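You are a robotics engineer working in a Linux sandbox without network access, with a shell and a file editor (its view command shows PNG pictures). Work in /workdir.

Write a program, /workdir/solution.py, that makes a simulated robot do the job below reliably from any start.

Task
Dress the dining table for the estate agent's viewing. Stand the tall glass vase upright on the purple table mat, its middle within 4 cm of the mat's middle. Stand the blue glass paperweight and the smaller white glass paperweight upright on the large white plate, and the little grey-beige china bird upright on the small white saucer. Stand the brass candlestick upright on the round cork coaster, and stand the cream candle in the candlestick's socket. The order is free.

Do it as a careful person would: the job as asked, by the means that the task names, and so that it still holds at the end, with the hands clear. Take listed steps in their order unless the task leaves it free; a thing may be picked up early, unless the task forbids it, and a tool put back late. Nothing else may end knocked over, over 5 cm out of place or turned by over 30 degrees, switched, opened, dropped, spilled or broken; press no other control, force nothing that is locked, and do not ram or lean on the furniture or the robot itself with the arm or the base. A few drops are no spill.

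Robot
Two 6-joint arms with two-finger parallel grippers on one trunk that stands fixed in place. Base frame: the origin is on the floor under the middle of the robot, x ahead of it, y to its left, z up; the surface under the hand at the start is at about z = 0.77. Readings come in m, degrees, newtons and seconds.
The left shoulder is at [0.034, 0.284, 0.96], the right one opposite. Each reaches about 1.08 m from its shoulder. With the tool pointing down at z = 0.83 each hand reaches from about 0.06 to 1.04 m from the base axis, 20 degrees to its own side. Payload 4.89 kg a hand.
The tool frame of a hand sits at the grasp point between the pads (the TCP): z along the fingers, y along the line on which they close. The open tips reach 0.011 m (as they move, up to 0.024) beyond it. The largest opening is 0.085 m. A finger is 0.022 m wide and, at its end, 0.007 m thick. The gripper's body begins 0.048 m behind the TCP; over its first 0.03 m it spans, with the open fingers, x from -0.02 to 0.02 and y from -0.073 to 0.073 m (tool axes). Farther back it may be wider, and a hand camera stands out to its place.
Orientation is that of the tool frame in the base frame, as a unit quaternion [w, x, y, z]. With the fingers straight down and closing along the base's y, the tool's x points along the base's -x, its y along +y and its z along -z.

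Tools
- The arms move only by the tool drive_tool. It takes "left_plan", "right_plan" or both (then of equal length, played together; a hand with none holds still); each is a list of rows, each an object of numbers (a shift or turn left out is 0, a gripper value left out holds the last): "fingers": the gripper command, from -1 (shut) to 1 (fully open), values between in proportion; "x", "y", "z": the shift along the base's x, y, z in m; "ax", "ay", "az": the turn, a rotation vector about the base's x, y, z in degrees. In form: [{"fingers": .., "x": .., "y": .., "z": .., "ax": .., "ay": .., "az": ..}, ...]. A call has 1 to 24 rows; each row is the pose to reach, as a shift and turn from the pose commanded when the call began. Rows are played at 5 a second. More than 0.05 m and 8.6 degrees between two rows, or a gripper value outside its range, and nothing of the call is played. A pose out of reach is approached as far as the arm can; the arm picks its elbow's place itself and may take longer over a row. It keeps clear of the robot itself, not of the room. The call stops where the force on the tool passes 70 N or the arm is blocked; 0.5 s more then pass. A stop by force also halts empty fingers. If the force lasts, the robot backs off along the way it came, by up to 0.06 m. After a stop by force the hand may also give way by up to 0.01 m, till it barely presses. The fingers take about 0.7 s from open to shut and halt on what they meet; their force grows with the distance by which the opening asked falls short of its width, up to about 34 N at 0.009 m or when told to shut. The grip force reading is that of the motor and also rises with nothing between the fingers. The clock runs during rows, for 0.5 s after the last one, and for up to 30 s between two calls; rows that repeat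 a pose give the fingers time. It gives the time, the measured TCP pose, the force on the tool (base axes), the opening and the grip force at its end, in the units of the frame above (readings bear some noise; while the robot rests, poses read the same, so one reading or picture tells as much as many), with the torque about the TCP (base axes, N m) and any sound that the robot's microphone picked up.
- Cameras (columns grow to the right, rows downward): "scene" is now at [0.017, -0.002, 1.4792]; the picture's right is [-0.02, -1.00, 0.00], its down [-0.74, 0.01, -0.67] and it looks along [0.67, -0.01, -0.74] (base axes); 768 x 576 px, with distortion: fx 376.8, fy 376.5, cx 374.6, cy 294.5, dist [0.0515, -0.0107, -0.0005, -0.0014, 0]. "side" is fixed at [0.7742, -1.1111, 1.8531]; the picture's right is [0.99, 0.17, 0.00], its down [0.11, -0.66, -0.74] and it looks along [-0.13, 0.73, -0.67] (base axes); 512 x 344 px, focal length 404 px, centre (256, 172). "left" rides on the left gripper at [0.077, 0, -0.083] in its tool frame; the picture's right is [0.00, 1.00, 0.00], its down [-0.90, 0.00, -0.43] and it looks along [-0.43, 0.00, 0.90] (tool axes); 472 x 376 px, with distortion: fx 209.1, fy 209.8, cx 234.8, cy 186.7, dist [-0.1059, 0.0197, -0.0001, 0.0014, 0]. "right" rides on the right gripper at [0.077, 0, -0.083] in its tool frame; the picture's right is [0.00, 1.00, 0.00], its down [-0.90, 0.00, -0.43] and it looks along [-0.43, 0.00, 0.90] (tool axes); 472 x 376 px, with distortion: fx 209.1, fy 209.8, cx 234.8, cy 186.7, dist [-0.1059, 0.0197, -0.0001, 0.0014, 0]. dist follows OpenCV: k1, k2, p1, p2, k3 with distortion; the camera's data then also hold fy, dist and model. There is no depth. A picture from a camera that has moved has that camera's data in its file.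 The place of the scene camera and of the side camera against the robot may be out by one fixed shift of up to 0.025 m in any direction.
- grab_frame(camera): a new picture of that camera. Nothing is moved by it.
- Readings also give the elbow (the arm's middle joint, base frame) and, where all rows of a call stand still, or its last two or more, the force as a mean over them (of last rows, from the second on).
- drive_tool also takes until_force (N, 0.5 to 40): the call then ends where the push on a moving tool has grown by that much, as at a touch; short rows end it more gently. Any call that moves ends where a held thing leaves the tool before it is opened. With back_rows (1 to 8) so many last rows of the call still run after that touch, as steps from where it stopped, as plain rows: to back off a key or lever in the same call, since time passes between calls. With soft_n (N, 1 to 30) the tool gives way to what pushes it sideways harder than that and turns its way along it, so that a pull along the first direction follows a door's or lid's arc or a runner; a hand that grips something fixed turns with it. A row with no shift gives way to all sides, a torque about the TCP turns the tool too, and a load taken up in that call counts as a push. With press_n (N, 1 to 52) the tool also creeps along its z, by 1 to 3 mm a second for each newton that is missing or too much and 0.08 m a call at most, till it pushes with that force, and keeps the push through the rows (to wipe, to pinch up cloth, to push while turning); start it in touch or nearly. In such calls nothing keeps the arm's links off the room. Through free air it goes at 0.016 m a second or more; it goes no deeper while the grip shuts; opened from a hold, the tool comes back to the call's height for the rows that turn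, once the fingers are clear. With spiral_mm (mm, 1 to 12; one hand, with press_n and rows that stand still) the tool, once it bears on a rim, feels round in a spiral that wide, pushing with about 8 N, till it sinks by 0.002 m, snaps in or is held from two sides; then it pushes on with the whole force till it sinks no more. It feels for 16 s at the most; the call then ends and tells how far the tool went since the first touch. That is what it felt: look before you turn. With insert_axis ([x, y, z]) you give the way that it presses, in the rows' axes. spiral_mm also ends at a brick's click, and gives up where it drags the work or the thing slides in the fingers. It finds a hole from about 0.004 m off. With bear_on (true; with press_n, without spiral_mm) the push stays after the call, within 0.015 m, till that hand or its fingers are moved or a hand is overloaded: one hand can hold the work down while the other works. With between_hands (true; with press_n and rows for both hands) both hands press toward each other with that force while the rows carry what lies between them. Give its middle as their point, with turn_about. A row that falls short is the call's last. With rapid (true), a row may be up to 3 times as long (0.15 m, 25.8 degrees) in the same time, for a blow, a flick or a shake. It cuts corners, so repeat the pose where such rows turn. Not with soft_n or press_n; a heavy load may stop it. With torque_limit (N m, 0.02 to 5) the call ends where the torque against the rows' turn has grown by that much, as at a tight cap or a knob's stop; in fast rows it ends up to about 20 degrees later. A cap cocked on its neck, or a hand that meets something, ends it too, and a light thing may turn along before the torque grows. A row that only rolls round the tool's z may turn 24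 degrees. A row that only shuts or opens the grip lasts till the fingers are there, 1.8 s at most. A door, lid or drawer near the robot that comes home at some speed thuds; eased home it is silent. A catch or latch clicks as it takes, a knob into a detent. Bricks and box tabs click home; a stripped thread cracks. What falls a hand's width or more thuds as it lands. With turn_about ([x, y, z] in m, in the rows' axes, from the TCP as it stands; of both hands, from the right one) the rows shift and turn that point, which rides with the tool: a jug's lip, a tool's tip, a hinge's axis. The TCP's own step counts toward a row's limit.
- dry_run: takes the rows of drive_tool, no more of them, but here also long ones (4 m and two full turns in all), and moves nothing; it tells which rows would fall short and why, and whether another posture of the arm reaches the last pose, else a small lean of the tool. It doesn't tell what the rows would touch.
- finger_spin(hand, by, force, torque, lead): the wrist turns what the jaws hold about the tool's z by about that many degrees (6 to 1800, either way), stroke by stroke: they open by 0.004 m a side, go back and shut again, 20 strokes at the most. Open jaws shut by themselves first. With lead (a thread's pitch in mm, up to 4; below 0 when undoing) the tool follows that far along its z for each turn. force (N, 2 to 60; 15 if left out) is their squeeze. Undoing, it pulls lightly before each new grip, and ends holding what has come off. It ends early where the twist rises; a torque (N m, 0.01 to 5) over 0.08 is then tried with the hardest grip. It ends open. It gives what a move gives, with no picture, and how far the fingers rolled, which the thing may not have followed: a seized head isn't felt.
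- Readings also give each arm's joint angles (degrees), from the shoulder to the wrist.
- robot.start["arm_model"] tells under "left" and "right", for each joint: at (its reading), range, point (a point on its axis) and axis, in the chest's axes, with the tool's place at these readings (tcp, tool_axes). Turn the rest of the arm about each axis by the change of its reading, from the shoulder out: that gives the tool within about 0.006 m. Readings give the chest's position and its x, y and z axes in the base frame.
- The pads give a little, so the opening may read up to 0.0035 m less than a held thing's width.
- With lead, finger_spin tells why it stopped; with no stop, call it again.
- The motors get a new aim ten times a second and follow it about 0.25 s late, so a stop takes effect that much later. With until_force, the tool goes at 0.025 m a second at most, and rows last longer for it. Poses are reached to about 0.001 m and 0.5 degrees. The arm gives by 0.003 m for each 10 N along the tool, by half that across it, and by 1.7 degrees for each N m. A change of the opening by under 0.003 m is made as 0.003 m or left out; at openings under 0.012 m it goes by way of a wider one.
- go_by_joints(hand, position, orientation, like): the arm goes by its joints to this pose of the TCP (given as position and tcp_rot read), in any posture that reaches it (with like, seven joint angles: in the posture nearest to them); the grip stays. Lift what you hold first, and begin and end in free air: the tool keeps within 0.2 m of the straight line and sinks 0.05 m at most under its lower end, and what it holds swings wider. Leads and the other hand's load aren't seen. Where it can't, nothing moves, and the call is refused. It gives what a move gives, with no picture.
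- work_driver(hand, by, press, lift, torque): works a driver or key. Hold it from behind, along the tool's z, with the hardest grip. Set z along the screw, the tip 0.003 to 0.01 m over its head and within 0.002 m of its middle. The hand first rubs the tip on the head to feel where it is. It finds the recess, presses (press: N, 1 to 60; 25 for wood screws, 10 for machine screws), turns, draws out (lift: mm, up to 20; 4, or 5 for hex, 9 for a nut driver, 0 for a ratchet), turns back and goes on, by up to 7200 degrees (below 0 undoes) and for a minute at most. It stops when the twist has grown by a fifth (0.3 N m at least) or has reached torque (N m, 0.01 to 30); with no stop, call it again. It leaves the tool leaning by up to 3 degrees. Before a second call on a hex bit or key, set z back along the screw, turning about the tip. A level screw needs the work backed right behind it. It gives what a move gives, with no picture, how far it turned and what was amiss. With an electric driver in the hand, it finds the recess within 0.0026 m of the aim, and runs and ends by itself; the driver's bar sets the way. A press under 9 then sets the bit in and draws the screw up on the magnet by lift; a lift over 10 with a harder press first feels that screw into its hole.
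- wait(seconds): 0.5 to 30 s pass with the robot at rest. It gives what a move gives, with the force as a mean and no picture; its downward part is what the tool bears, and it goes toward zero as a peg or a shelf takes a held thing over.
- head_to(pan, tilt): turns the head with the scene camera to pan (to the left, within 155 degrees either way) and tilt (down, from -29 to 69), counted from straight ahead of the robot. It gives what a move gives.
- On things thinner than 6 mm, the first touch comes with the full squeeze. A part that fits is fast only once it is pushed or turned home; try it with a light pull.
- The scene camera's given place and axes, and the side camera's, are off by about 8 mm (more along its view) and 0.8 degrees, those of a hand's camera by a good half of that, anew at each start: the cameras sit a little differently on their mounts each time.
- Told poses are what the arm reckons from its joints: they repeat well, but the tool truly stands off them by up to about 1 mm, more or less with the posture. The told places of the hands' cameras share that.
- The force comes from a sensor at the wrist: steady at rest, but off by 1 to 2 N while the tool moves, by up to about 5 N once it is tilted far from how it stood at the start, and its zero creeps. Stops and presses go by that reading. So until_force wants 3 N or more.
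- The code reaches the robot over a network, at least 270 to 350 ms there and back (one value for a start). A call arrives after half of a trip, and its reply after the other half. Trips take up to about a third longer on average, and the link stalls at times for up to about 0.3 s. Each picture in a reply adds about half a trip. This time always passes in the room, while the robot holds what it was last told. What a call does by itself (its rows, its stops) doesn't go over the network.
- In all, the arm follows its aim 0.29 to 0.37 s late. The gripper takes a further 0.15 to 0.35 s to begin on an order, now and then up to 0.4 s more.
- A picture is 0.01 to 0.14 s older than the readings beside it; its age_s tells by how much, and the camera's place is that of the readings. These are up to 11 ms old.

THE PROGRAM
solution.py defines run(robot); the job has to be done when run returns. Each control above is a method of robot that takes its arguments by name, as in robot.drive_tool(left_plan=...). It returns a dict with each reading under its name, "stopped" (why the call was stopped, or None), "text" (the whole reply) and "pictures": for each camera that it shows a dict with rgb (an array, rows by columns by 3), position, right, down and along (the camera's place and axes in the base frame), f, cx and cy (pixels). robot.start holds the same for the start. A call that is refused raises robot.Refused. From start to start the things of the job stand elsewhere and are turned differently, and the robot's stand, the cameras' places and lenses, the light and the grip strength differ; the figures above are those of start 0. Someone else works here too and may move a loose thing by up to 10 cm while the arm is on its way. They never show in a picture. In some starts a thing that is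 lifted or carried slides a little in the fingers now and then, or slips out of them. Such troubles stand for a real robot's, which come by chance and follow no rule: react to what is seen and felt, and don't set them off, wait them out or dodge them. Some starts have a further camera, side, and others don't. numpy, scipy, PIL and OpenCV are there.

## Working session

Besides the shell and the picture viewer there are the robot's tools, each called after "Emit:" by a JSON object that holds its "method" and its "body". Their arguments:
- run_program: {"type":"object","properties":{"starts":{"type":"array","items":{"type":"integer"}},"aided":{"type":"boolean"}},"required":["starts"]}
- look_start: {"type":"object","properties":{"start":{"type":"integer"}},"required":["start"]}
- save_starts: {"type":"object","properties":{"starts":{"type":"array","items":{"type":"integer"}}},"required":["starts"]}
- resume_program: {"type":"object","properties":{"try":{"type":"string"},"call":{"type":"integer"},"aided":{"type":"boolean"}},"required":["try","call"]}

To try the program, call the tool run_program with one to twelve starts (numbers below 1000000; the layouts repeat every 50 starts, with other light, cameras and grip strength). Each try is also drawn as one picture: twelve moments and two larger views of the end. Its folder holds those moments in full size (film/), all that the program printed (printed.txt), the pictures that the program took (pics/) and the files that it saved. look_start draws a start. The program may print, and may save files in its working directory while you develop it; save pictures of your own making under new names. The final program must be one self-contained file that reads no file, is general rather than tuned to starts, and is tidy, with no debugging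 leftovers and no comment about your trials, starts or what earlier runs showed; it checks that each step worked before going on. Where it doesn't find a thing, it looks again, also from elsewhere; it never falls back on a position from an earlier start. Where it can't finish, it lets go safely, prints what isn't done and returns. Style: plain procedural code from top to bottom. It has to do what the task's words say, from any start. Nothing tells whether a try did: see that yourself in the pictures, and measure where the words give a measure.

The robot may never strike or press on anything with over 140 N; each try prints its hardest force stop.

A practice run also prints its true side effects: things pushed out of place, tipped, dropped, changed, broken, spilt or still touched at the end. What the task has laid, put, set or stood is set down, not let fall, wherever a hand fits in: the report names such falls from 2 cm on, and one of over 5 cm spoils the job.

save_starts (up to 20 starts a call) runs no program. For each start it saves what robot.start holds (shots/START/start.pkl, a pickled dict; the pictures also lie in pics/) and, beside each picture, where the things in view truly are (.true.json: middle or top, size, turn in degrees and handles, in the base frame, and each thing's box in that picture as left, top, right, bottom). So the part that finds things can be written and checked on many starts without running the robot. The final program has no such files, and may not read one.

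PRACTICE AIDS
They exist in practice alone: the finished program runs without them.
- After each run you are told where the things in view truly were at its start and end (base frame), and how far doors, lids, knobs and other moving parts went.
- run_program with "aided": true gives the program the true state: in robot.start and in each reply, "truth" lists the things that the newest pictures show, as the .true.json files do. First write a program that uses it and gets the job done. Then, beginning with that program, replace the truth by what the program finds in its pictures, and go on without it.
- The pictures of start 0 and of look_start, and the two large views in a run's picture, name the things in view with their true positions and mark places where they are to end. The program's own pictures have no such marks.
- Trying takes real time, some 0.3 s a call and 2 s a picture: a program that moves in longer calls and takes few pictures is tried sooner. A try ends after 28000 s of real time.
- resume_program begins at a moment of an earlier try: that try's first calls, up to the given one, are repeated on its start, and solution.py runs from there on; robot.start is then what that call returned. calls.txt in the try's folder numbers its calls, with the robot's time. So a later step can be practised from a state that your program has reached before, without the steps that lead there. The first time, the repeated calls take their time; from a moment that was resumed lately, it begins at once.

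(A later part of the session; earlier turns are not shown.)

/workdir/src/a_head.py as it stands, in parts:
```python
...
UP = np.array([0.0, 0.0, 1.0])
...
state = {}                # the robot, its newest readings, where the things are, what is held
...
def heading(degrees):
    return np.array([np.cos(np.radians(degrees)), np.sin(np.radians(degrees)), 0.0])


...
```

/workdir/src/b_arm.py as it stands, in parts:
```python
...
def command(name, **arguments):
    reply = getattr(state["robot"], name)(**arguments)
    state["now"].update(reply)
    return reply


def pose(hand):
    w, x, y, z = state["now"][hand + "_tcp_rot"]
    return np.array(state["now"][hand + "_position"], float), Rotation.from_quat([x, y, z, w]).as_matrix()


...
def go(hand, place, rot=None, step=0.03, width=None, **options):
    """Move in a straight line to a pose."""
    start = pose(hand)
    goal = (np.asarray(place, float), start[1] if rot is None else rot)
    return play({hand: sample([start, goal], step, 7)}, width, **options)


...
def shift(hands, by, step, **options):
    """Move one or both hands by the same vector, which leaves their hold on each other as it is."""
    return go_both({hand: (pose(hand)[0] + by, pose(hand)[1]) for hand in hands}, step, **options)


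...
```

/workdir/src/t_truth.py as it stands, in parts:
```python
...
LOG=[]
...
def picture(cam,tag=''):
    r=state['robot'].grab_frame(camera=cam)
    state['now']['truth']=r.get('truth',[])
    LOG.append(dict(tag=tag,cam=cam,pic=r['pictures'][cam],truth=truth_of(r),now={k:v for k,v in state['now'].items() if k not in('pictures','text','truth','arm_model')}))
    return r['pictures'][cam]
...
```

View /workdir/viz/a.png

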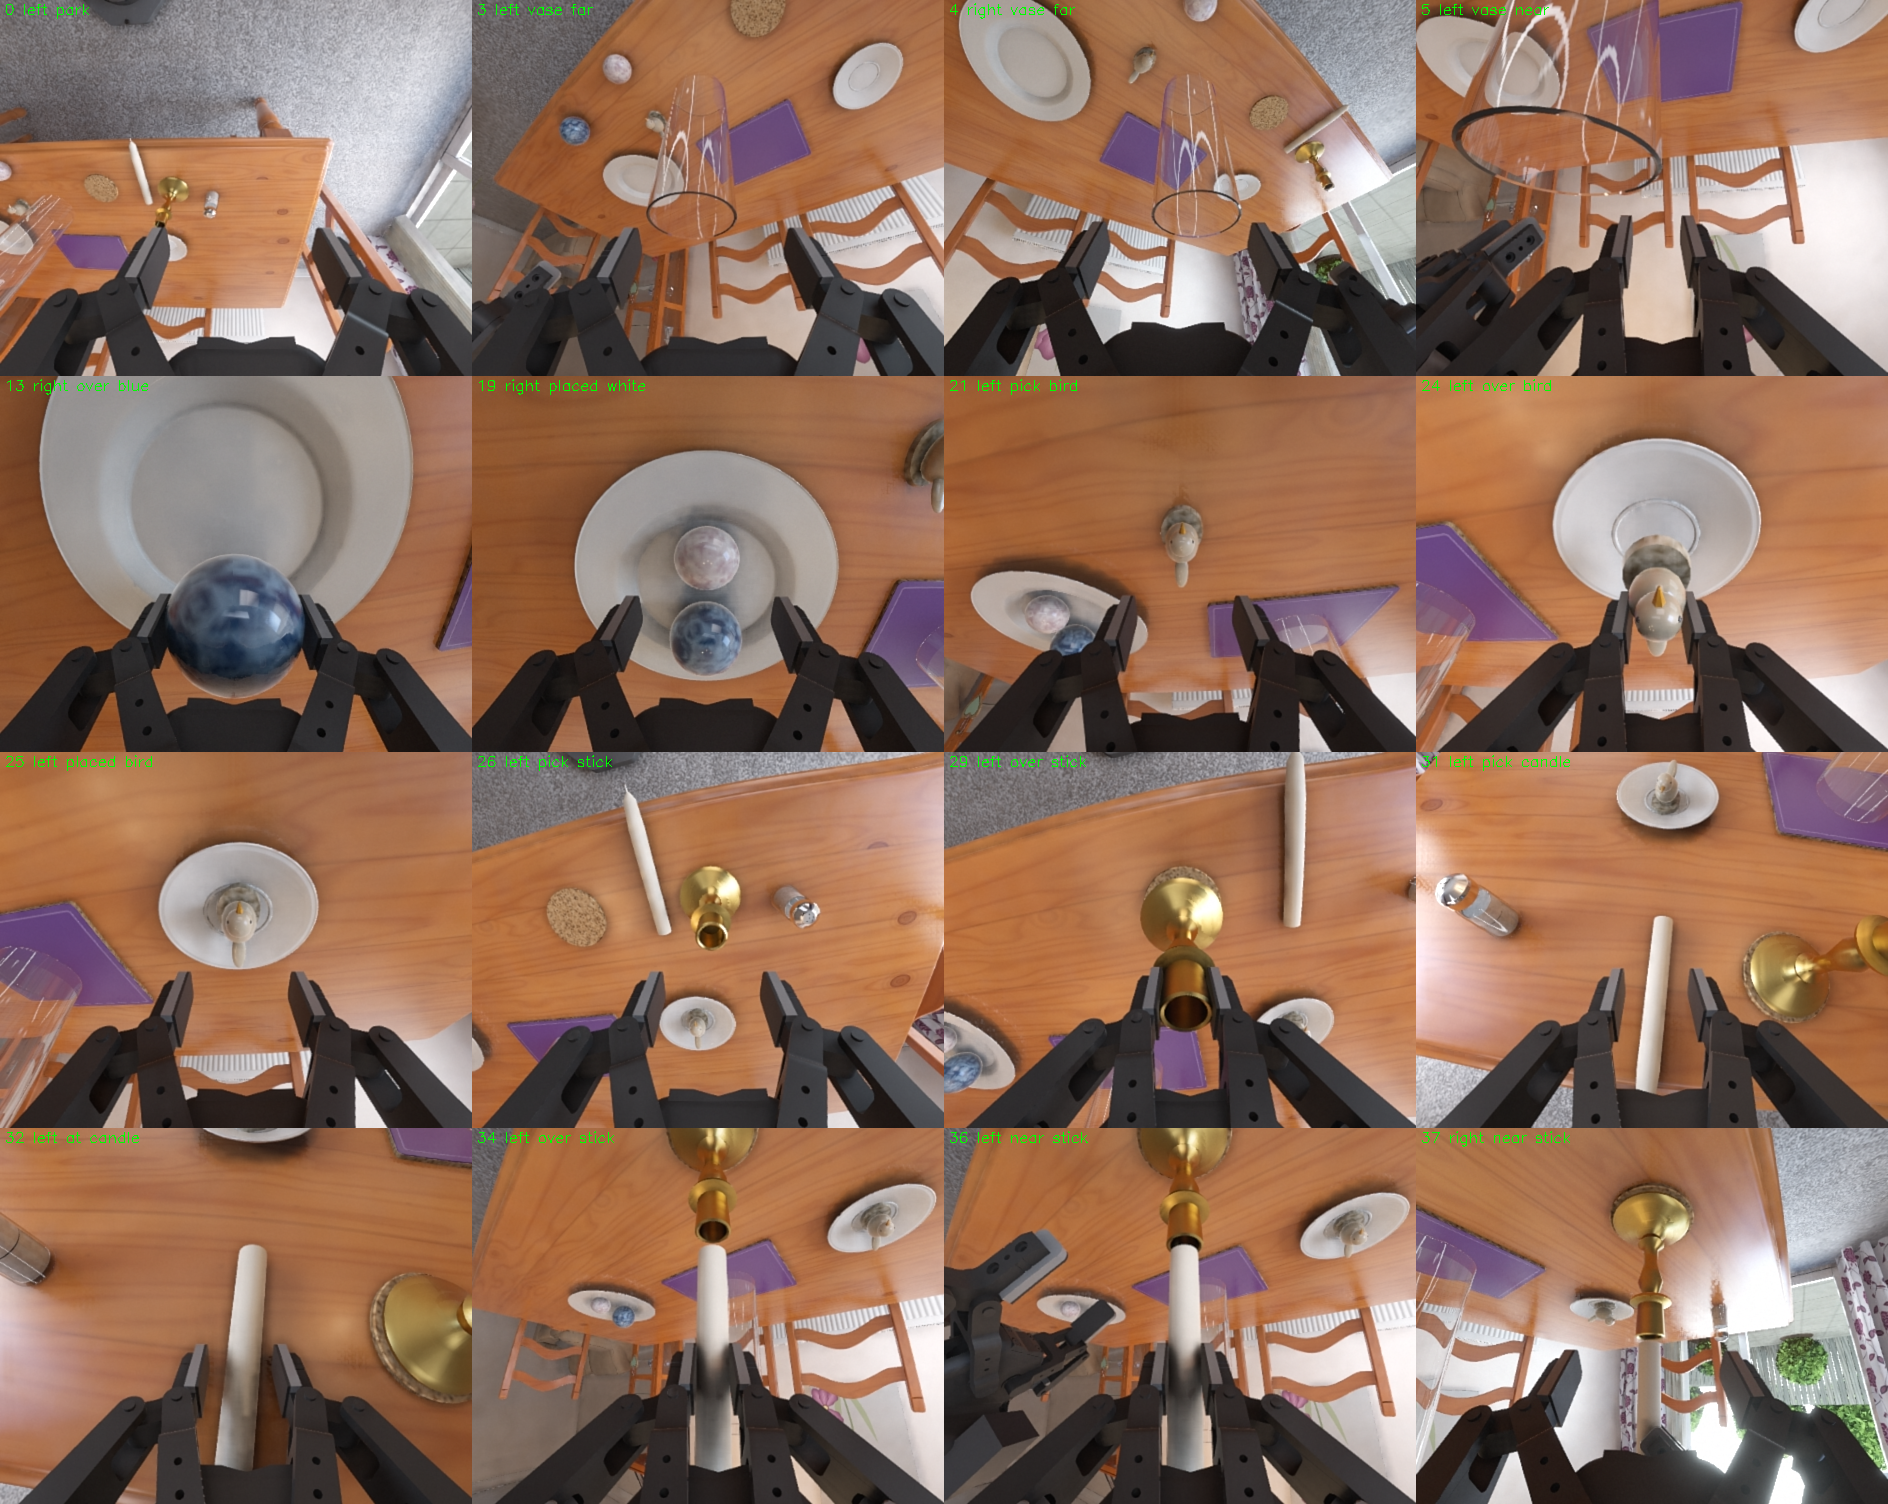

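```bash
cd /workdir; tail -9 runs/009_start2/calls.txt; cat > e1.py <<'E'
def run(robot):
    state.update(robot=robot,now=dict(robot.start),things={},load={})
    hand='left'
    p0,r0=pose(hand); print(p0); t0=time.time()
    u=heading(-35); v=heading(55)
    try:
        for a,b in ((-1,0),(0,1),(0,-1),(-1,1),(-1,-1),(-2,0),(1,0),(-2,1),(-2,-1),(0,0)):
            go(hand,p0+0.001*(a*u+b*v)-0.003*UP,r0)
            picture('left',f'poke {a} {b}')
            st=shift([hand],-0.012*UP,0.002,until_force=4)
            d=pose(hand)[0]-p0
            print('POKE',a,b,np.round([d@u*1000,d@v*1000,d[2]*1000],1),state['now']['left_moment'],round(time.time()-t0))
            if st: picture('left',f'touch {a} {b}')
            shift([hand],(-0.003-d[2])*UP,0.004)
        go(hand,p0+0.001*(1*u+1*v)-0.005*UP,r0)
        r=command('drive_tool',left_plan=[{}]*4,press_n=8,spiral_mm=4,insert_axis=[0,0,-1]); print(r['text'])
        picture('left','spiral')
    finally: pickle.dump(LOG,open('log.pkl','wb'))
E
cat src/a_head.py src/b_arm.py src/t_truth.py e1.py > solution.py
```

```text
98 192.6 s drive_tool
99 193.0 s grab_frame
100 194.8 s drive_tool
101 195.2 s grab_frame
102 195.8 s grab_frame
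103 198.1 s drive_tool
104 198.6 s grab_frame
105 199.2 s grab_frame
106 199.8 s grab_frame
```

Emit:
{"method": "resume_program", "body": {"try": "runs/009_start2", "call": 101, "aided": true}}

```text
start 2: the program ran to its end; ended at 265 s after 50 calls; force stops 0; side effects: dinner candle is still touched; picture: runs/010_start2/film.png
truly, at the start (base frame, m): tall glass vase middle [0.759, -0.075, 0.939], turned -97.0 degrees; table mat middle [0.99, -0.04, 0.773], turned -90.0 degrees; glass paperweight middle [0.626, -0.392, 0.805], turned -143.0 degrees; dinner plate middle [0.892, -0.414, 0.782], turned -176.0 degrees; glass paperweight middle [0.597, -0.175, 0.793], turned 2.0 degrees; china bird middle [0.757, -0.207, 0.796], turned 172.0 degrees; saucer middle [0.922, 0.272, 0.78], turned -155.0 degrees; brass candlestick middle [0.68, 0.339, 0.84], turned 1.0 degrees; coaster middle [0.674, 0.119, 0.773], turned -149.0 degrees; dinner candle middle [0.623, 0.26, 0.78], turned -90.0 degrees; left candlestick's socket top [0.68, 0.339, 0.882], turned 1.0 degrees
truly, at the end (base frame, m): tall glass vase middle [0.99, -0.038, 0.945], turned -95.0 degrees; table mat middle [0.99, -0.04, 0.773], turned -90.0 degrees; glass paperweight middle [0.933, -0.414, 0.812], turned -143.0 degrees; dinner plate middle [0.892, -0.414, 0.782], turned -176.0 degrees; glass paperweight middle [0.847, -0.414, 0.799], turned 3.0 degrees; china bird middle [0.926, 0.272, 0.802], turned 172.0 degrees; saucer middle [0.922, 0.272, 0.78], turned -155.0 degrees; brass candlestick middle [0.677, 0.116, 0.845], turned 0.0 degrees; coaster middle [0.675, 0.118, 0.773], turned -150.0 degrees; dinner candle middle [0.677, 0.116, 0.99], turned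 48.0 degrees; left candlestick's socket top [0.677, 0.116, 0.887], turned 0.0 degrees; salt shaker middle [0.7, 0.45, 0.814], turned -90.0 degrees

POKE -2 1 [-2.1  0.9 -7.1] [-0.38, -0.09, -0.19] 122
240.7 drive l2 [0.6595, 0.1288, 1.0107] F[1.6, 2.0, -3.5] w0.0208  candle[0.673, 0.12, 1.015] y48 t0 f0.918 
241.9 drive l1 [0.6585, 0.1268, 1.0123] F[1.8, 2.0, -4.9] w0.0208  candle[0.672, 0.118, 1.017] y48 t0 f0.92 
244.5 drive l6 [0.6583, 0.1272, 1.0075] F[1.1, 1.6, -2.4] w0.0208 row 5 (left hand): the force on the tool changed by as much as w candle[0.672, 0.118, 1.012] y48 t0 f0.915 
POKE -2 -1 [-2.4 -1.3 -6.9] [-0.4, -0.15, -0.16] 138
246.2 drive l1 [0.6585, 0.1273, 1.0111] F[1.1, 1.4, -4.1] w0.0208  candle[0.672, 0.118, 1.016] y48 t0 f0.919 
247.5 drive l1 [0.6619, 0.1273, 1.0113] F[1.7, 0.6, -4.0] w0.0208  candle[0.675, 0.118, 1.016] y48 t0 f0.919 
250.0 drive l6 [0.6616, 0.1266, 1.0073] F[1.8, 1.3, -3.0] w0.0208 row 5 (left hand): the force on the tool changed by as much as w candle[0.675, 0.118, 1.012] y48 t0 f0.915 
POKE 0 0 [ 0.7  0.1 -7.1] [-0.42, -0.16, -0.17] 153
252.0 drive l2 [0.6615, 0.1266, 1.0105] F[1.8, 1.8, -4.0] w0.0208  candle[0.675, 0.118, 1.015] y48 t0 f0.918 
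253.3 drive l1 [0.6626, 0.1276, 1.0106] F[1.4, 1.3, -4.1] w0.0208  
264.0 drive l4 [0.6631, 0.1247, 0.985] F[1.5, 0.9, -2.8] w0.0208 row 4 (left hand): it sank and bears again, or is held from two  stick[0.677, 0.116, 0.845] y0 t0 f0.776 candle[0.677, 0.116, 0.99] y48 t0 f0.892 ['the left tool went since the first touch: [0.0007, -0.0029, -0.022]']
time_s: 264.0
left_position: [0.6631, 0.1247, 0.985]
left_tcp_rot: [0.359, 0.282, 0.883, -0.105]
left_contact_force: [1.5, 0.9, -2.8]
left_mean force: [0.94, 1.84, 2.43]
left_moment: [-0.33, -0.12, -0.1]
left_gripper_width: 0.0208
left_gripper_force: 26.8
left_joint angles: [8.1, 17.7, 0.0, 116.1, 174.6, 72.2, -20.8]
left_elbow: [0.187, 0.395, 1.3651]
right_position: [0.6309, 0.0566, 0.9551]
right_tcp_rot: [0.339, -0.427, 0.819, 0.177]
right_contact_force: [0.1, 1.2, -1.9]
right_mean force: [0.01, 1.41, -2.07]
right_moment: [0.0, 0.0, -0.11]
right_gripper_width: 0.0853
right_gripper_force: 0.1
right_joint angles: [22.1, 28.7, 0.0, 104.9, 173.5, 67.4, -24.7]
right_elbow: [0.2469, -0.3371, 1.3329]
left joints allow a turn about the tool's z of: [150.0, -190.0]
the left tool went since the first touch: [0.0007, -0.0029, -0.022]
chest position: [-0.0, -0.0001, 0.9601]
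chest axes: [[1.0, 0.0, 0.0], [0.0, 1.0, 0.0], [0.0, 0.0, 1.0]]
head pan, tilt: [0.0, 44.9]
stopped in row 4 (left hand): it sank and bears again, or is held from two sides; the commanded pose is now the measured one
```

```bash
cd /workdir; cut -c1-230 $(ls -d runs/* | tail -1)/printed.txt | head -48
```

```text
[0.661  0.1269 1.0144]
196.7 drive l1 [0.6601, 0.1278, 1.0112] F[1.5, 1.5, -3.4] w0.0208  
199.4 drive l6 [0.66, 0.1277, 0.9985] F[1.6, 1.4, -3.9] w0.0208  candle[0.674, 0.119, 1.003] y48 t0 f0.906 
POKE -1 0 [ -1.3   0.1 -15.9] [-0.37, -0.11, -0.16] 12
201.2 drive l4 [0.6601, 0.1276, 1.0113] F[1.6, 1.0, -4.4] w0.0208  candle[0.674, 0.119, 1.016] y48 t0 f0.919 
202.4 drive l1 [0.6613, 0.1278, 1.012] F[1.6, 0.8, -4.7] w0.0208  
205.2 drive l6 [0.6613, 0.1277, 0.9996] F[1.9, 2.2, -3.7] w0.0208  candle[0.675, 0.119, 1.004] y48 t0 f0.907 
POKE 0 1 [ -0.2   0.8 -14.8] [-0.45, -0.02, -0.26] 29
206.8 drive l3 [0.6615, 0.1276, 1.0116] F[1.6, 1.5, -4.3] w0.0208  candle[0.675, 0.118, 1.016] y48 t0 f0.919 
208.1 drive l1 [0.6605, 0.1265, 1.0115] F[1.6, 1.0, -4.2] w0.0208  
210.5 drive l6 [0.6606, 0.1266, 1.0073] F[1.7, 1.0, -2.8] w0.0208 row 5 (left hand): the force on the tool changed by as much as w candle[0.674, 0.117, 1.012] y48 t0 f0.915 
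POKE 0 -1 [-0.2 -0.5 -7.1] [-0.37, -0.14, -0.14] 45
212.6 drive l2 [0.6603, 0.1266, 1.0106] F[1.7, 1.0, -4.6] w0.0208  candle[0.674, 0.117, 1.015] y48 t0 f0.918 
213.9 drive l1 [0.6607, 0.1275, 1.0116] F[1.9, 0.9, -4.0] w0.0208  candle[0.674, 0.119, 1.016] y48 t0 f0.919 
216.7 drive l6 [0.6607, 0.1283, 1.0004] F[1.5, 1.2, -3.7] w0.0208  candle[0.674, 0.119, 1.005] y48 t0 f0.908 
POKE -1 1 [ -1.   1. -14.] [-0.35, -0.08, -0.15] 62
218.3 drive l3 [0.6609, 0.128, 1.0109] F[1.4, 1.3, -4.9] w0.0208  candle[0.675, 0.119, 1.015] y48 t0 f0.918 
219.5 drive l1 [0.6598, 0.1269, 1.0115] F[1.7, 1.7, -4.4] w0.0208  candle[0.673, 0.118, 1.016] y48 t0 f0.919 
221.9 drive l6 [0.6594, 0.1271, 1.0073] F[1.9, 1.3, -2.2] w0.0208 row 5 (left hand): the force on the tool changed by as much as w candle[0.673, 0.118, 1.012] y48 t0 f0.915 
POKE -1 -1 [-1.4 -0.8 -7.1] [-0.37, -0.04, -0.18] 76
223.9 drive l2 [0.6596, 0.1271, 1.0108] F[1.4, 1.5, -4.6] w0.0208  candle[0.673, 0.118, 1.016] y48 t0 f0.919 
225.2 drive l1 [0.6596, 0.1271, 1.0113] F[1.4, 1.2, -4.4] w0.0208  
227.6 drive l6 [0.6596, 0.128, 1.0074] F[0.9, 1.2, -2.4] w0.0208 row 5 (left hand): the force on the tool changed by as much as w candle[0.673, 0.119, 1.012] y48 t0 f0.915 
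POKE -2 0 [-1.8  0.1 -7. ] [-0.33, -0.11, -0.13] 92
229.4 drive l1 [0.6597, 0.128, 1.0112] F[1.1, 1.5, -4.5] w0.0208  candle[0.673, 0.119, 1.016] y48 t0 f0.919 
230.6 drive l1 [0.6617, 0.1258, 1.0112] F[1.4, 1.8, -4.1] w0.0208  candle[0.675, 0.117, 1.016] y48 t0 f0.919 
233.2 drive l6 [0.6616, 0.1261, 1.0074] F[1.1, 2.0, -3.4] w0.0208 row 6 (left hand): the force on the tool changed by as much as w candle[0.675, 0.117, 1.012] y48 t0 f0.915 
POKE 1 0 [ 1.  -0.3 -7. ] [-0.48, -0.18, -0.19] 107
235.0 drive l1 [0.6618, 0.126, 1.0109] F[1.6, 1.8, -5.0] w0.0208  candle[0.675, 0.117, 1.016] y48 t0 f0.919 
236.2 drive l1 [0.6598, 0.129, 1.0111] F[1.7, 1.9, -4.6] w0.0208  candle[0.673, 0.12, 1.015] y48 t0 f0.918 
238.7 drive l6 [0.6598, 0.1288, 1.0073] F[2.0, 1.4, -2.9] w0.0208 row 5 (left hand): the force on the tool changed by as much as w candle[0.673, 0.12, 1.012] y48 t0 f0.915 
POKE -2 1 [-2.1  0.9 -7.1] [-0.38, -0.09, -0.19] 122
240.7 drive l2 [0.6595, 0.1288, 1.0107] F[1.6, 2.0, -3.5] w0.0208  candle[0.673, 0.12, 1.015] y48 t0 f0.918 
241.9 drive l1 [0.6585, 0.1268, 1.0123] F[1.8, 2.0, -4.9] w0.0208  candle[0.672, 0.118, 1.017] y48 t0 f0.92 
244.5 drive l6 [0.6583, 0.1272, 1.0075] F[1.1, 1.6, -2.4] w0.0208 row 5 (left hand): the force on the tool changed by as much as w candle[0.672, 0.118, 1.012] y48 t0 f0.915 
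POKE -2 -1 [-2.4 -1.3 -6.9] [-0.4, -0.15, -0.16] 138
246.2 drive l1 [0.6585, 0.1273, 1.0111] F[1.1, 1.4, -4.1] w0.0208  candle[0.672, 0.118, 1.016] y48 t0 f0.919 
247.5 drive l1 [0.6619, 0.1273, 1.0113] F[1.7, 0.6, -4.0] w0.0208  candle[0.675, 0.118, 1.016] y48 t0 f0.919 
250.0 drive l6 [0.6616, 0.1266, 1.0073] F[1.8, 1.3, -3.0] w0.0208 row 5 (left hand): the force on the tool changed by as much as w candle[0.675, 0.118, 1.012] y48 t0 f0.915 
POKE 0 0 [ 0.7  0.1 -7.1] [-0.42, -0.16, -0.17] 153
252.0 drive l2 [0.6615, 0.1266, 1.0105] F[1.8, 1.8, -4.0] w0.0208  candle[0.675, 0.118, 1.015] y48 t0 f0.918 
253.3 drive l1 [0.6626, 0.1276, 1.0106] F[1.4, 1.3, -4.1] w0.0208  
264.0 drive l4 [0.6631, 0.1247, 0.985] F[1.5, 0.9, -2.8] w0.0208 row 4 (left hand): it sank and bears again, or is held from two  stick[0.677, 0.116, 0.845] y0 t0 f0.776 candle[0.677, 0.116, 0.99] y48 t0 f0.892 ['the left tool wen
time_s: 264.0
left_position: [0.6631, 0.1247, 0.985]
left_tcp_rot: [0.359, 0.282, 0.883, -0.105]
left_contact_force: [1.5, 0.9, -2.8]
left_mean force: [0.94, 1.84, 2.43]
```

```bash
cd /workdir && ls -la . src runs && cat src/a_head.py src/b_arm.py
```

```text
.:
total 148
drwxr-xr-x  8 agent agent  4096 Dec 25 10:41 .
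drwxr-xr-x 22 root  root   4096 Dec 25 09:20 ..
-rw-r--r--  1 agent agent  1484 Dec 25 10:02 dv.py
-rw-r--r--  1 agent agent   935 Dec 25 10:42 e1.py
-rw-r--r--  1 agent agent  1177 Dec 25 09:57 lst.py
-rw-r--r--  1 agent agent   931 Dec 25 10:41 mont.py
drwxr-xr-x  2 agent agent  4096 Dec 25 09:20 pics
drwxr-xr-x  9 agent agent  4096 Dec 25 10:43 runs
drwxr-xr-x 62 agent agent  4096 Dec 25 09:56 shots
-rw-r--r--  1 agent agent 15700 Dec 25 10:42 solution.py
drwxr-xr-x  2 agent agent  4096 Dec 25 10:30 src
drwxr-xr-x  3 agent agent  4096 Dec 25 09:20 start0
-rw-r--r--  1 agent agent 85437 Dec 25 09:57 truth.pkl
drwxr-xr-x  2 agent agent  4096 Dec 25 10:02 viz

runs:
total 36
drwxr-xr-x 9 agent agent 4096 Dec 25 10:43 .
drwxr-xr-x 8 agent agent 4096 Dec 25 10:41 ..
drwxr-xr-x 4 agent agent 4096 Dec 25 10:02 004_start0
drwxr-xr-x 4 agent agent 4096 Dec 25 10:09 005_start0
drwxr-xr-x 4 agent agent 4096 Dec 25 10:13 006_start1
drwxr-xr-x 4 agent agent 4096 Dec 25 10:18 007_start1
drwxr-xr-x 4 agent agent 4096 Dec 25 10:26 008_start1
drwxr-xr-x 4 agent agent 4096 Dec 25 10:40 009_start2
drwxr-xr-x 4 agent agent 4096 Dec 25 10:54 010_start2

src:
total 44
drwxr-xr-x 2 agent agent  4096 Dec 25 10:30 .
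drwxr-xr-x 8 agent agent  4096 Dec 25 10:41 ..
-rw-r--r-- 1 agent agent  2144 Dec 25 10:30 a_head.py
-rw-r--r-- 1 agent agent 10717 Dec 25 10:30 b_arm.py
-rw-r--r-- 1 agent agent  2890 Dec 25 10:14 exp.py
-rw-r--r-- 1 agent agent  1043 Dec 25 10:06 kin.py
-rw-r--r-- 1 agent agent  7917 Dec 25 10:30 t_job.py
-rw-r--r-- 1 agent agent  1904 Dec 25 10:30 t_truth.py
"""Dress the dining table: vase, paperweights, bird, candlestick and candle."""
import cv2
import numpy as np
from scipy import ndimage
from scipy.optimize import least_squares
from scipy.spatial.transform import Rotation

TABLE = 0.77
SEAT = 0.776              # top of the mat and the coaster, floor of the plate and the saucer
UP = np.array([0.0, 0.0, 1.0])
SIDE = {"left": 1, "right": -1}
FULL_OPENING = 0.085

VASE_RADIUS, VASE_HEIGHT = 0.061, 0.338
STICK_HEIGHT, SOCKET_DEPTH, CUP_RADIUS = 0.139, 0.027, 0.014
CANDLE_LENGTH, CANDLE_RADIUS = 0.196, 0.0105

# The room that a standing thing takes, as upright cylinders: (radius, height).
BULK = {
    "vase": [(VASE_RADIUS, VASE_HEIGHT)],
    "plate": [(0.135, 0.025)],
    "saucer": [(0.075, 0.020)],
    "coaster": [(0.05, 0.006)],
    "mat": [(0.12, 0.006)],
    "blue": [(0.038, 0.055), (0.028, 0.071)],
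    "white": [(0.03, 0.046)],
    "bird": [(0.04, 0.053)],
    "stick": [(0.045, 0.014), (0.028, 0.025), (0.02, STICK_HEIGHT)],
    "salt": [(0.022, 0.088)],
    "candle": [(CANDLE_RADIUS, CANDLE_LENGTH)],
}

state = {}                # the robot, its newest readings, where the things are, what is held


class Trouble(Exception):
    """A step did not work and has to be taken up again from a fresh look."""


# ---------------------------------------------------------------- geometry

def unit(v):
    return v / np.linalg.norm(v, axis=-1, keepdims=True)


def turn(axis, degrees):
    return Rotation.from_rotvec(np.asarray(axis, float) * degrees, degrees=True).as_matrix()


def heading(degrees):
    return np.array([np.cos(np.radians(degrees)), np.sin(np.radians(degrees)), 0.0])


def bearing(v):
    return np.degrees(np.arctan2(v[1], v[0]))


def angle_between(rot_a, rot_b):
    return np.degrees(Rotation.from_matrix(rot_b @ rot_a.T).magnitude())


def aim(yaw=0.0, tilt=0.0):
    """Tool axes with the fingers swung up from straight down by tilt, toward the heading yaw."""
    return turn(UP, yaw) @ turn([0, 1, 0], -tilt) @ np.diag([-1.0, 1.0, -1.0])


def flat(v):
    return float(np.hypot(v[0], v[1]))


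def at_height(p, z):
    return np.array([p[0], p[1], z])


# ---------------------------------------------------------------- arm model and clearance

def arm_base(hand):
    return np.array([0.06, 0.42 * SIDE[hand], 0.96])


def tip_reach(width):
    """How far the fingertips stand beyond the TCP at this opening."""
    return np.sqrt(0.0575 ** 2 - (width / 2 - 0.0055) ** 2) - 0.033


def posture(hand, places, rots):
    """Elbow-up solution for tool poses: slack to the joint limits (degrees), roll joint, link points."""
    side, base = SIDE[hand], arm_base(hand)
    upper, fore, offset = 0.425, 0.392, 0.134
    along = rots[:, :, 2]
    wrist3 = places - 0.242 * along
    rho = np.hypot(*(wrist3 - base)[:, :2].T)
    pan = np.arctan2(*(wrist3 - base)[:, 1::-1].T) + side * np.arcsin(np.minimum(1, offset / rho))
    out = np.stack([np.cos(pan), np.sin(pan), 0 * pan], 1)
    across = np.cross(UP, out)
    link = unit(np.cross(along, across) + 1e-9)
    wrist2 = wrist3 - 0.1 * link
    u, v = np.sum((wrist2 - base) * out, 1), wrist2[:, 2] - base[2]
    span = np.hypot(u, v)
    bend = np.arccos(np.clip((span ** 2 - upper ** 2 - fore ** 2) / (2 * upper * fore), -1, 1))
    lean = np.arctan2(u, v) - np.arctan2(fore * np.sin(bend), upper + fore * np.cos(bend))
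    pitch = np.degrees(np.arctan2(link[:, 2], np.sum(link * out, 1)) + lean + bend)
    swing = np.degrees(np.arccos(np.clip(np.sum(along * across, 1), -1, 1)))
    roll = np.degrees(np.arctan2(-np.sum(rots[:, :, 1] * link, 1), -np.sum(rots[:, :, 0] * link, 1)))
    slack = np.min([(0.808 - span) * 400, (rho - 0.2) * 400, 150 - np.degrees(bend), 250 - pitch, pitch - 30,
                    65 - np.abs(swing - 90), 172 - np.abs(roll)], 0)
    wrist1 = wrist2 + 0.127 * side * across
    elbow = base + upper * (np.sin(lean)[:, None] * out + np.cos(lean)[:, None] * UP)
    return slack, roll, (wrist3, wrist2, wrist1, elbow)


def body(hand, places, rots, width, load=()):
    """Spheres that cover the hand, its load and the arm: slack, roll, centres and radii."""
    slack, roll, (wrist3, wrist2, wrist1, elbow) = posture(hand, places, rots)
    tip = tip_reach(width)
    tool = [(0, s * y, z, r) for s in (1, -1) for y, z, r in (
        (width / 2 + 0.001, tip - 0.008, 0.011), (width / 2 + 0.012, tip - 0.034, 0.017),
        (0.044 + 0.15 * width, -0.055, 0.02))]
    tool += [(0, 0, -0.072, 0.028), (0.077, 0, -0.088, 0.025), (0.05, 0, -0.11, 0.025)]
    tool += [(0, 0, -z, 0.045) for z in (0.11, 0.15, 0.19, 0.23, 0.265)]
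    tool = np.array(tool + list(load))
    centres = [places[:, None] + np.einsum("nij,mj->nmi", rots, tool[:, :3])]
    for a, b, shares in ((wrist3, wrist2, (0.5, 1.0)), (wrist2, wrist1, (0.35, 0.7, 1.1)),
                         (wrist1, elbow, np.linspace(0.12, 1, 8))):
        centres.append(a[:, None] + np.array(shares)[:, None] * (b - a)[:, None])
    centres = np.concatenate(centres, 1)
    radii = np.r_[tool[:, 3], np.full(centres.shape[1] - len(tool), 0.052)]
    over_table = np.ones(len(radii), bool)
    over_table[[0, 1, 3, 4]] = False
    over_table[len(tool) - len(load):len(tool)] = False
    return slack, roll, centres, radii, over_table


def cylinders(skip=()):
    """The things on the table as rows of x, y, radius and top height."""
    rows = [(9.0, 9.0, 0.0, TABLE)]
    for name, thing in state["things"].items():
        if name in skip:
            continue
        x, y, z = thing["foot"]
        if thing.get("lying"):
            length = BULK[name][-1][1]
            radius = BULK[name][0][0]
            for s in np.arange(0, length + 0.005, 0.014):
                rows.append((*(thing["foot"] + s * thing["axis"])[:2], radius, TABLE + 2 * radius))
        else:
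            rows += [(x, y, radius, z + height) for radius, height in BULK[name]]
    return np.array(rows)


def clearance(hand, places, rots, width, load=(), skip=(), other_arm=True):
    """Slack to the joint limits and the free distance (m) at each of the tool poses."""
    slack, roll, centres, radii, over_table = body(hand, places, rots, width, load)
    things = cylinders(skip)
    aside = np.linalg.norm(centres[:, :, None, :2] - things[:, :2], axis=3) - things[:, 2]
    above = centres[:, :, None, 2] - things[:, 3]
    gap = np.where((aside > 0) & (above > 0), np.hypot(aside, above), np.maximum(aside, above))
    free = (gap.min(2) - radii).min(1)
    free = np.minimum(free, (centres[:, over_table, 2] - TABLE - radii[over_table]).min(1))
    if other_arm:
        other = "left" if hand == "right" else "right"
        p, rot = pose(other)
        _, _, theirs, their_radii, _ = body(other, p[None], rot[None], opening(other), load_of(other))
        apart = np.linalg.norm(centres[:, :, None] - theirs[0], axis=3) - radii[:, None] - their_radii
        free = np.minimum(free, apart.min((1, 2)))
    return slack, roll, free


# ---------------------------------------------------------------- moving

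def command(name, **arguments):
    reply = getattr(state["robot"], name)(**arguments)
    state["now"].update(reply)
    return reply


def pose(hand):
    w, x, y, z = state["now"][hand + "_tcp_rot"]
    return np.array(state["now"][hand + "_position"], float), Rotation.from_quat([x, y, z, w]).as_matrix()


def opening(hand):
    return state["now"][hand + "_gripper_width"]


def force(hand):
    return np.array(state["now"][hand + "_contact_force"], float)


def load_of(hand):
    return state["load"].get(hand, ())


def fingers(width):
    return float(np.clip(2 * width / FULL_OPENING - 1, -1, 1))


def sample(stops, step, step_degrees, count=None):
    """Tool poses along straight legs through the stops, the first stop left out."""
    places, rots = [], []
    for (p, rot), (q, rot_to) in zip(stops, stops[1:]):
        swing = Rotation.from_matrix(rot_to @ rot.T).as_rotvec()
        size = max(np.linalg.norm(q - p) / step, np.degrees(np.linalg.norm(swing)) / step_degrees)
        n = count or int(np.ceil(size - 0.02))
        for share in np.arange(1, n + 1) / max(n, 1):
            places.append(p + share * (q - p))
            rots.append(Rotation.from_rotvec(share * swing).as_matrix() @ rot)
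    if not places:
        places, rots = [stops[-1][0]], [stops[-1][1]]
    return np.array(places), np.array(rots)


def play(tracks, width=None, **options):
    """Drive one or both hands through equally long tracks of poses; returns why it stopped, or None."""
    origin = {hand: pose(hand) for hand in tracks}
    length = len(next(iter(tracks.values()))[0])
    per_call = int(np.ceil(length / np.ceil(length / 24)))
    for first in range(0, length, per_call):
        plans = {}
        for hand, (places, rots) in tracks.items():
            p, rot = origin[hand]
            rows = []
            for q, rot_to in zip(places[first:first + per_call], rots[first:first + per_call]):
                swing = Rotation.from_matrix(rot_to @ rot.T).as_rotvec(degrees=True)
                rows.append(dict(zip(("x", "y", "z", "ax", "ay", "az"), map(float, np.r_[q - p, swing]))))
                origin[hand] = q, rot_to
            if width is not None:
                rows[0]["fingers"] = fingers(width)
            plans[hand + "_plan"] = rows
        stopped = command("drive_tool", **plans, **options)["stopped"]
        if stopped:
            return stopped
    return None


def go(hand, place, rot=None, step=0.03, width=None, **options):
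    """Move in a straight line to a pose."""
    start = pose(hand)
    goal = (np.asarray(place, float), start[1] if rot is None else rot)
    return play({hand: sample([start, goal], step, 7)}, width, **options)


def go_both(goals, step=0.04, width=None, **options):
    legs = {hand: [pose(hand), goal] for hand, goal in goals.items()}
    count = max(len(sample(leg, step, 7)[0]) for leg in legs.values())
    return play({hand: sample(leg, step, 7, count) for hand, leg in legs.items()}, width, **options)


def shift(hands, by, step, **options):
    """Move one or both hands by the same vector, which leaves their hold on each other as it is."""
    return go_both({hand: (pose(hand)[0] + by, pose(hand)[1]) for hand in hands}, step, **options)


def set_jaws(hands, width):
    command("drive_tool", **{hand + "_plan": [{"fingers": fingers(width)}] for hand in hands})


def routes(hand, start, goal):
    """Ways from one tool pose to another, the short and low ones first."""
    (p, rot), (q, rot_to) = start, goal
    base = arm_base(hand)
    yield [start, goal]
    half = Rotation.from_rotvec(Rotation.from_matrix(rot_to @ rot.T).as_rotvec() / 2).as_matrix() @ rot
    for rise in (0.0, 0.02, 0.04, 0.07, 0.11, 0.16, 0.24, 0.34):
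        z = max(p[2], q[2]) + rise
        for draw_in in (0.0, 0.12):
            a, b = (at_height(e, z) - draw_in * unit(at_height(e - base, 0)) for e in (p, q))
            yield [start, (a, rot), (b, rot_to), goal]
            for share in (0.85, 0.65):
                via = at_height(base + share * ((p + q) / 2 - base), z)
                yield [start, (a, rot), (via, half), (b, rot_to), goal]
            via = np.array([0.55, 0.36 * SIDE[hand], z])
            yield [start, (a, rot), (via, aim(0, 20)), (b, rot_to), goal]


def travel(hand, place, rot, width=None, margin=0.03, skip=(), step=0.04):
    """Take the hand, with what it holds, to a pose by a way that keeps clear of everything."""
    start, goal = pose(hand), (np.asarray(place, float), rot)
    span = max(opening(hand), width or 0)
    ends = np.array([start[0], goal[0]]), np.array([start[1], goal[1]])
    end_slack, _, end_free = clearance(hand, *ends, span, load_of(hand), skip)
    best, best_excess = None, -np.inf
    for stops in routes(hand, start, goal):
        places, rots = sample(stops, 0.015, 5)
        slack, roll, free = clearance(hand, places, rots, span, load_of(hand), skip)
        if slack.min() < min(0, end_slack.min() - 0.5) or np.abs(np.diff(roll)).max(initial=0) > 60:
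            continue
        from_ends = np.linalg.norm(places[:, None] - ends[0], axis=2)
        wanted = np.minimum(margin, (end_free - 0.003 + 0.3 * from_ends).min(1))
        excess = (free - wanted).min()
        if excess > best_excess:
            best, best_excess = stops, excess
        if excess >= 0:
            break
    if best_excess < -0.6 * margin:
        raise Trouble(f"no clear way for the {hand} hand")
    stopped = play({hand: sample(best, step, 7)}, width)
    if stopped or np.linalg.norm(pose(hand)[0] - goal[0]) > 0.015:
        raise Trouble(f"the {hand} hand was held up: {stopped}")


def park_pose(hand):
    return np.array([0.42, 0.52 * SIDE[hand], 1.18]), aim(0, 10)


def park(hand):
    if np.linalg.norm(pose(hand)[0] - park_pose(hand)[0]) > 0.02:
        travel(hand, *park_pose(hand), margin=0.04)
```

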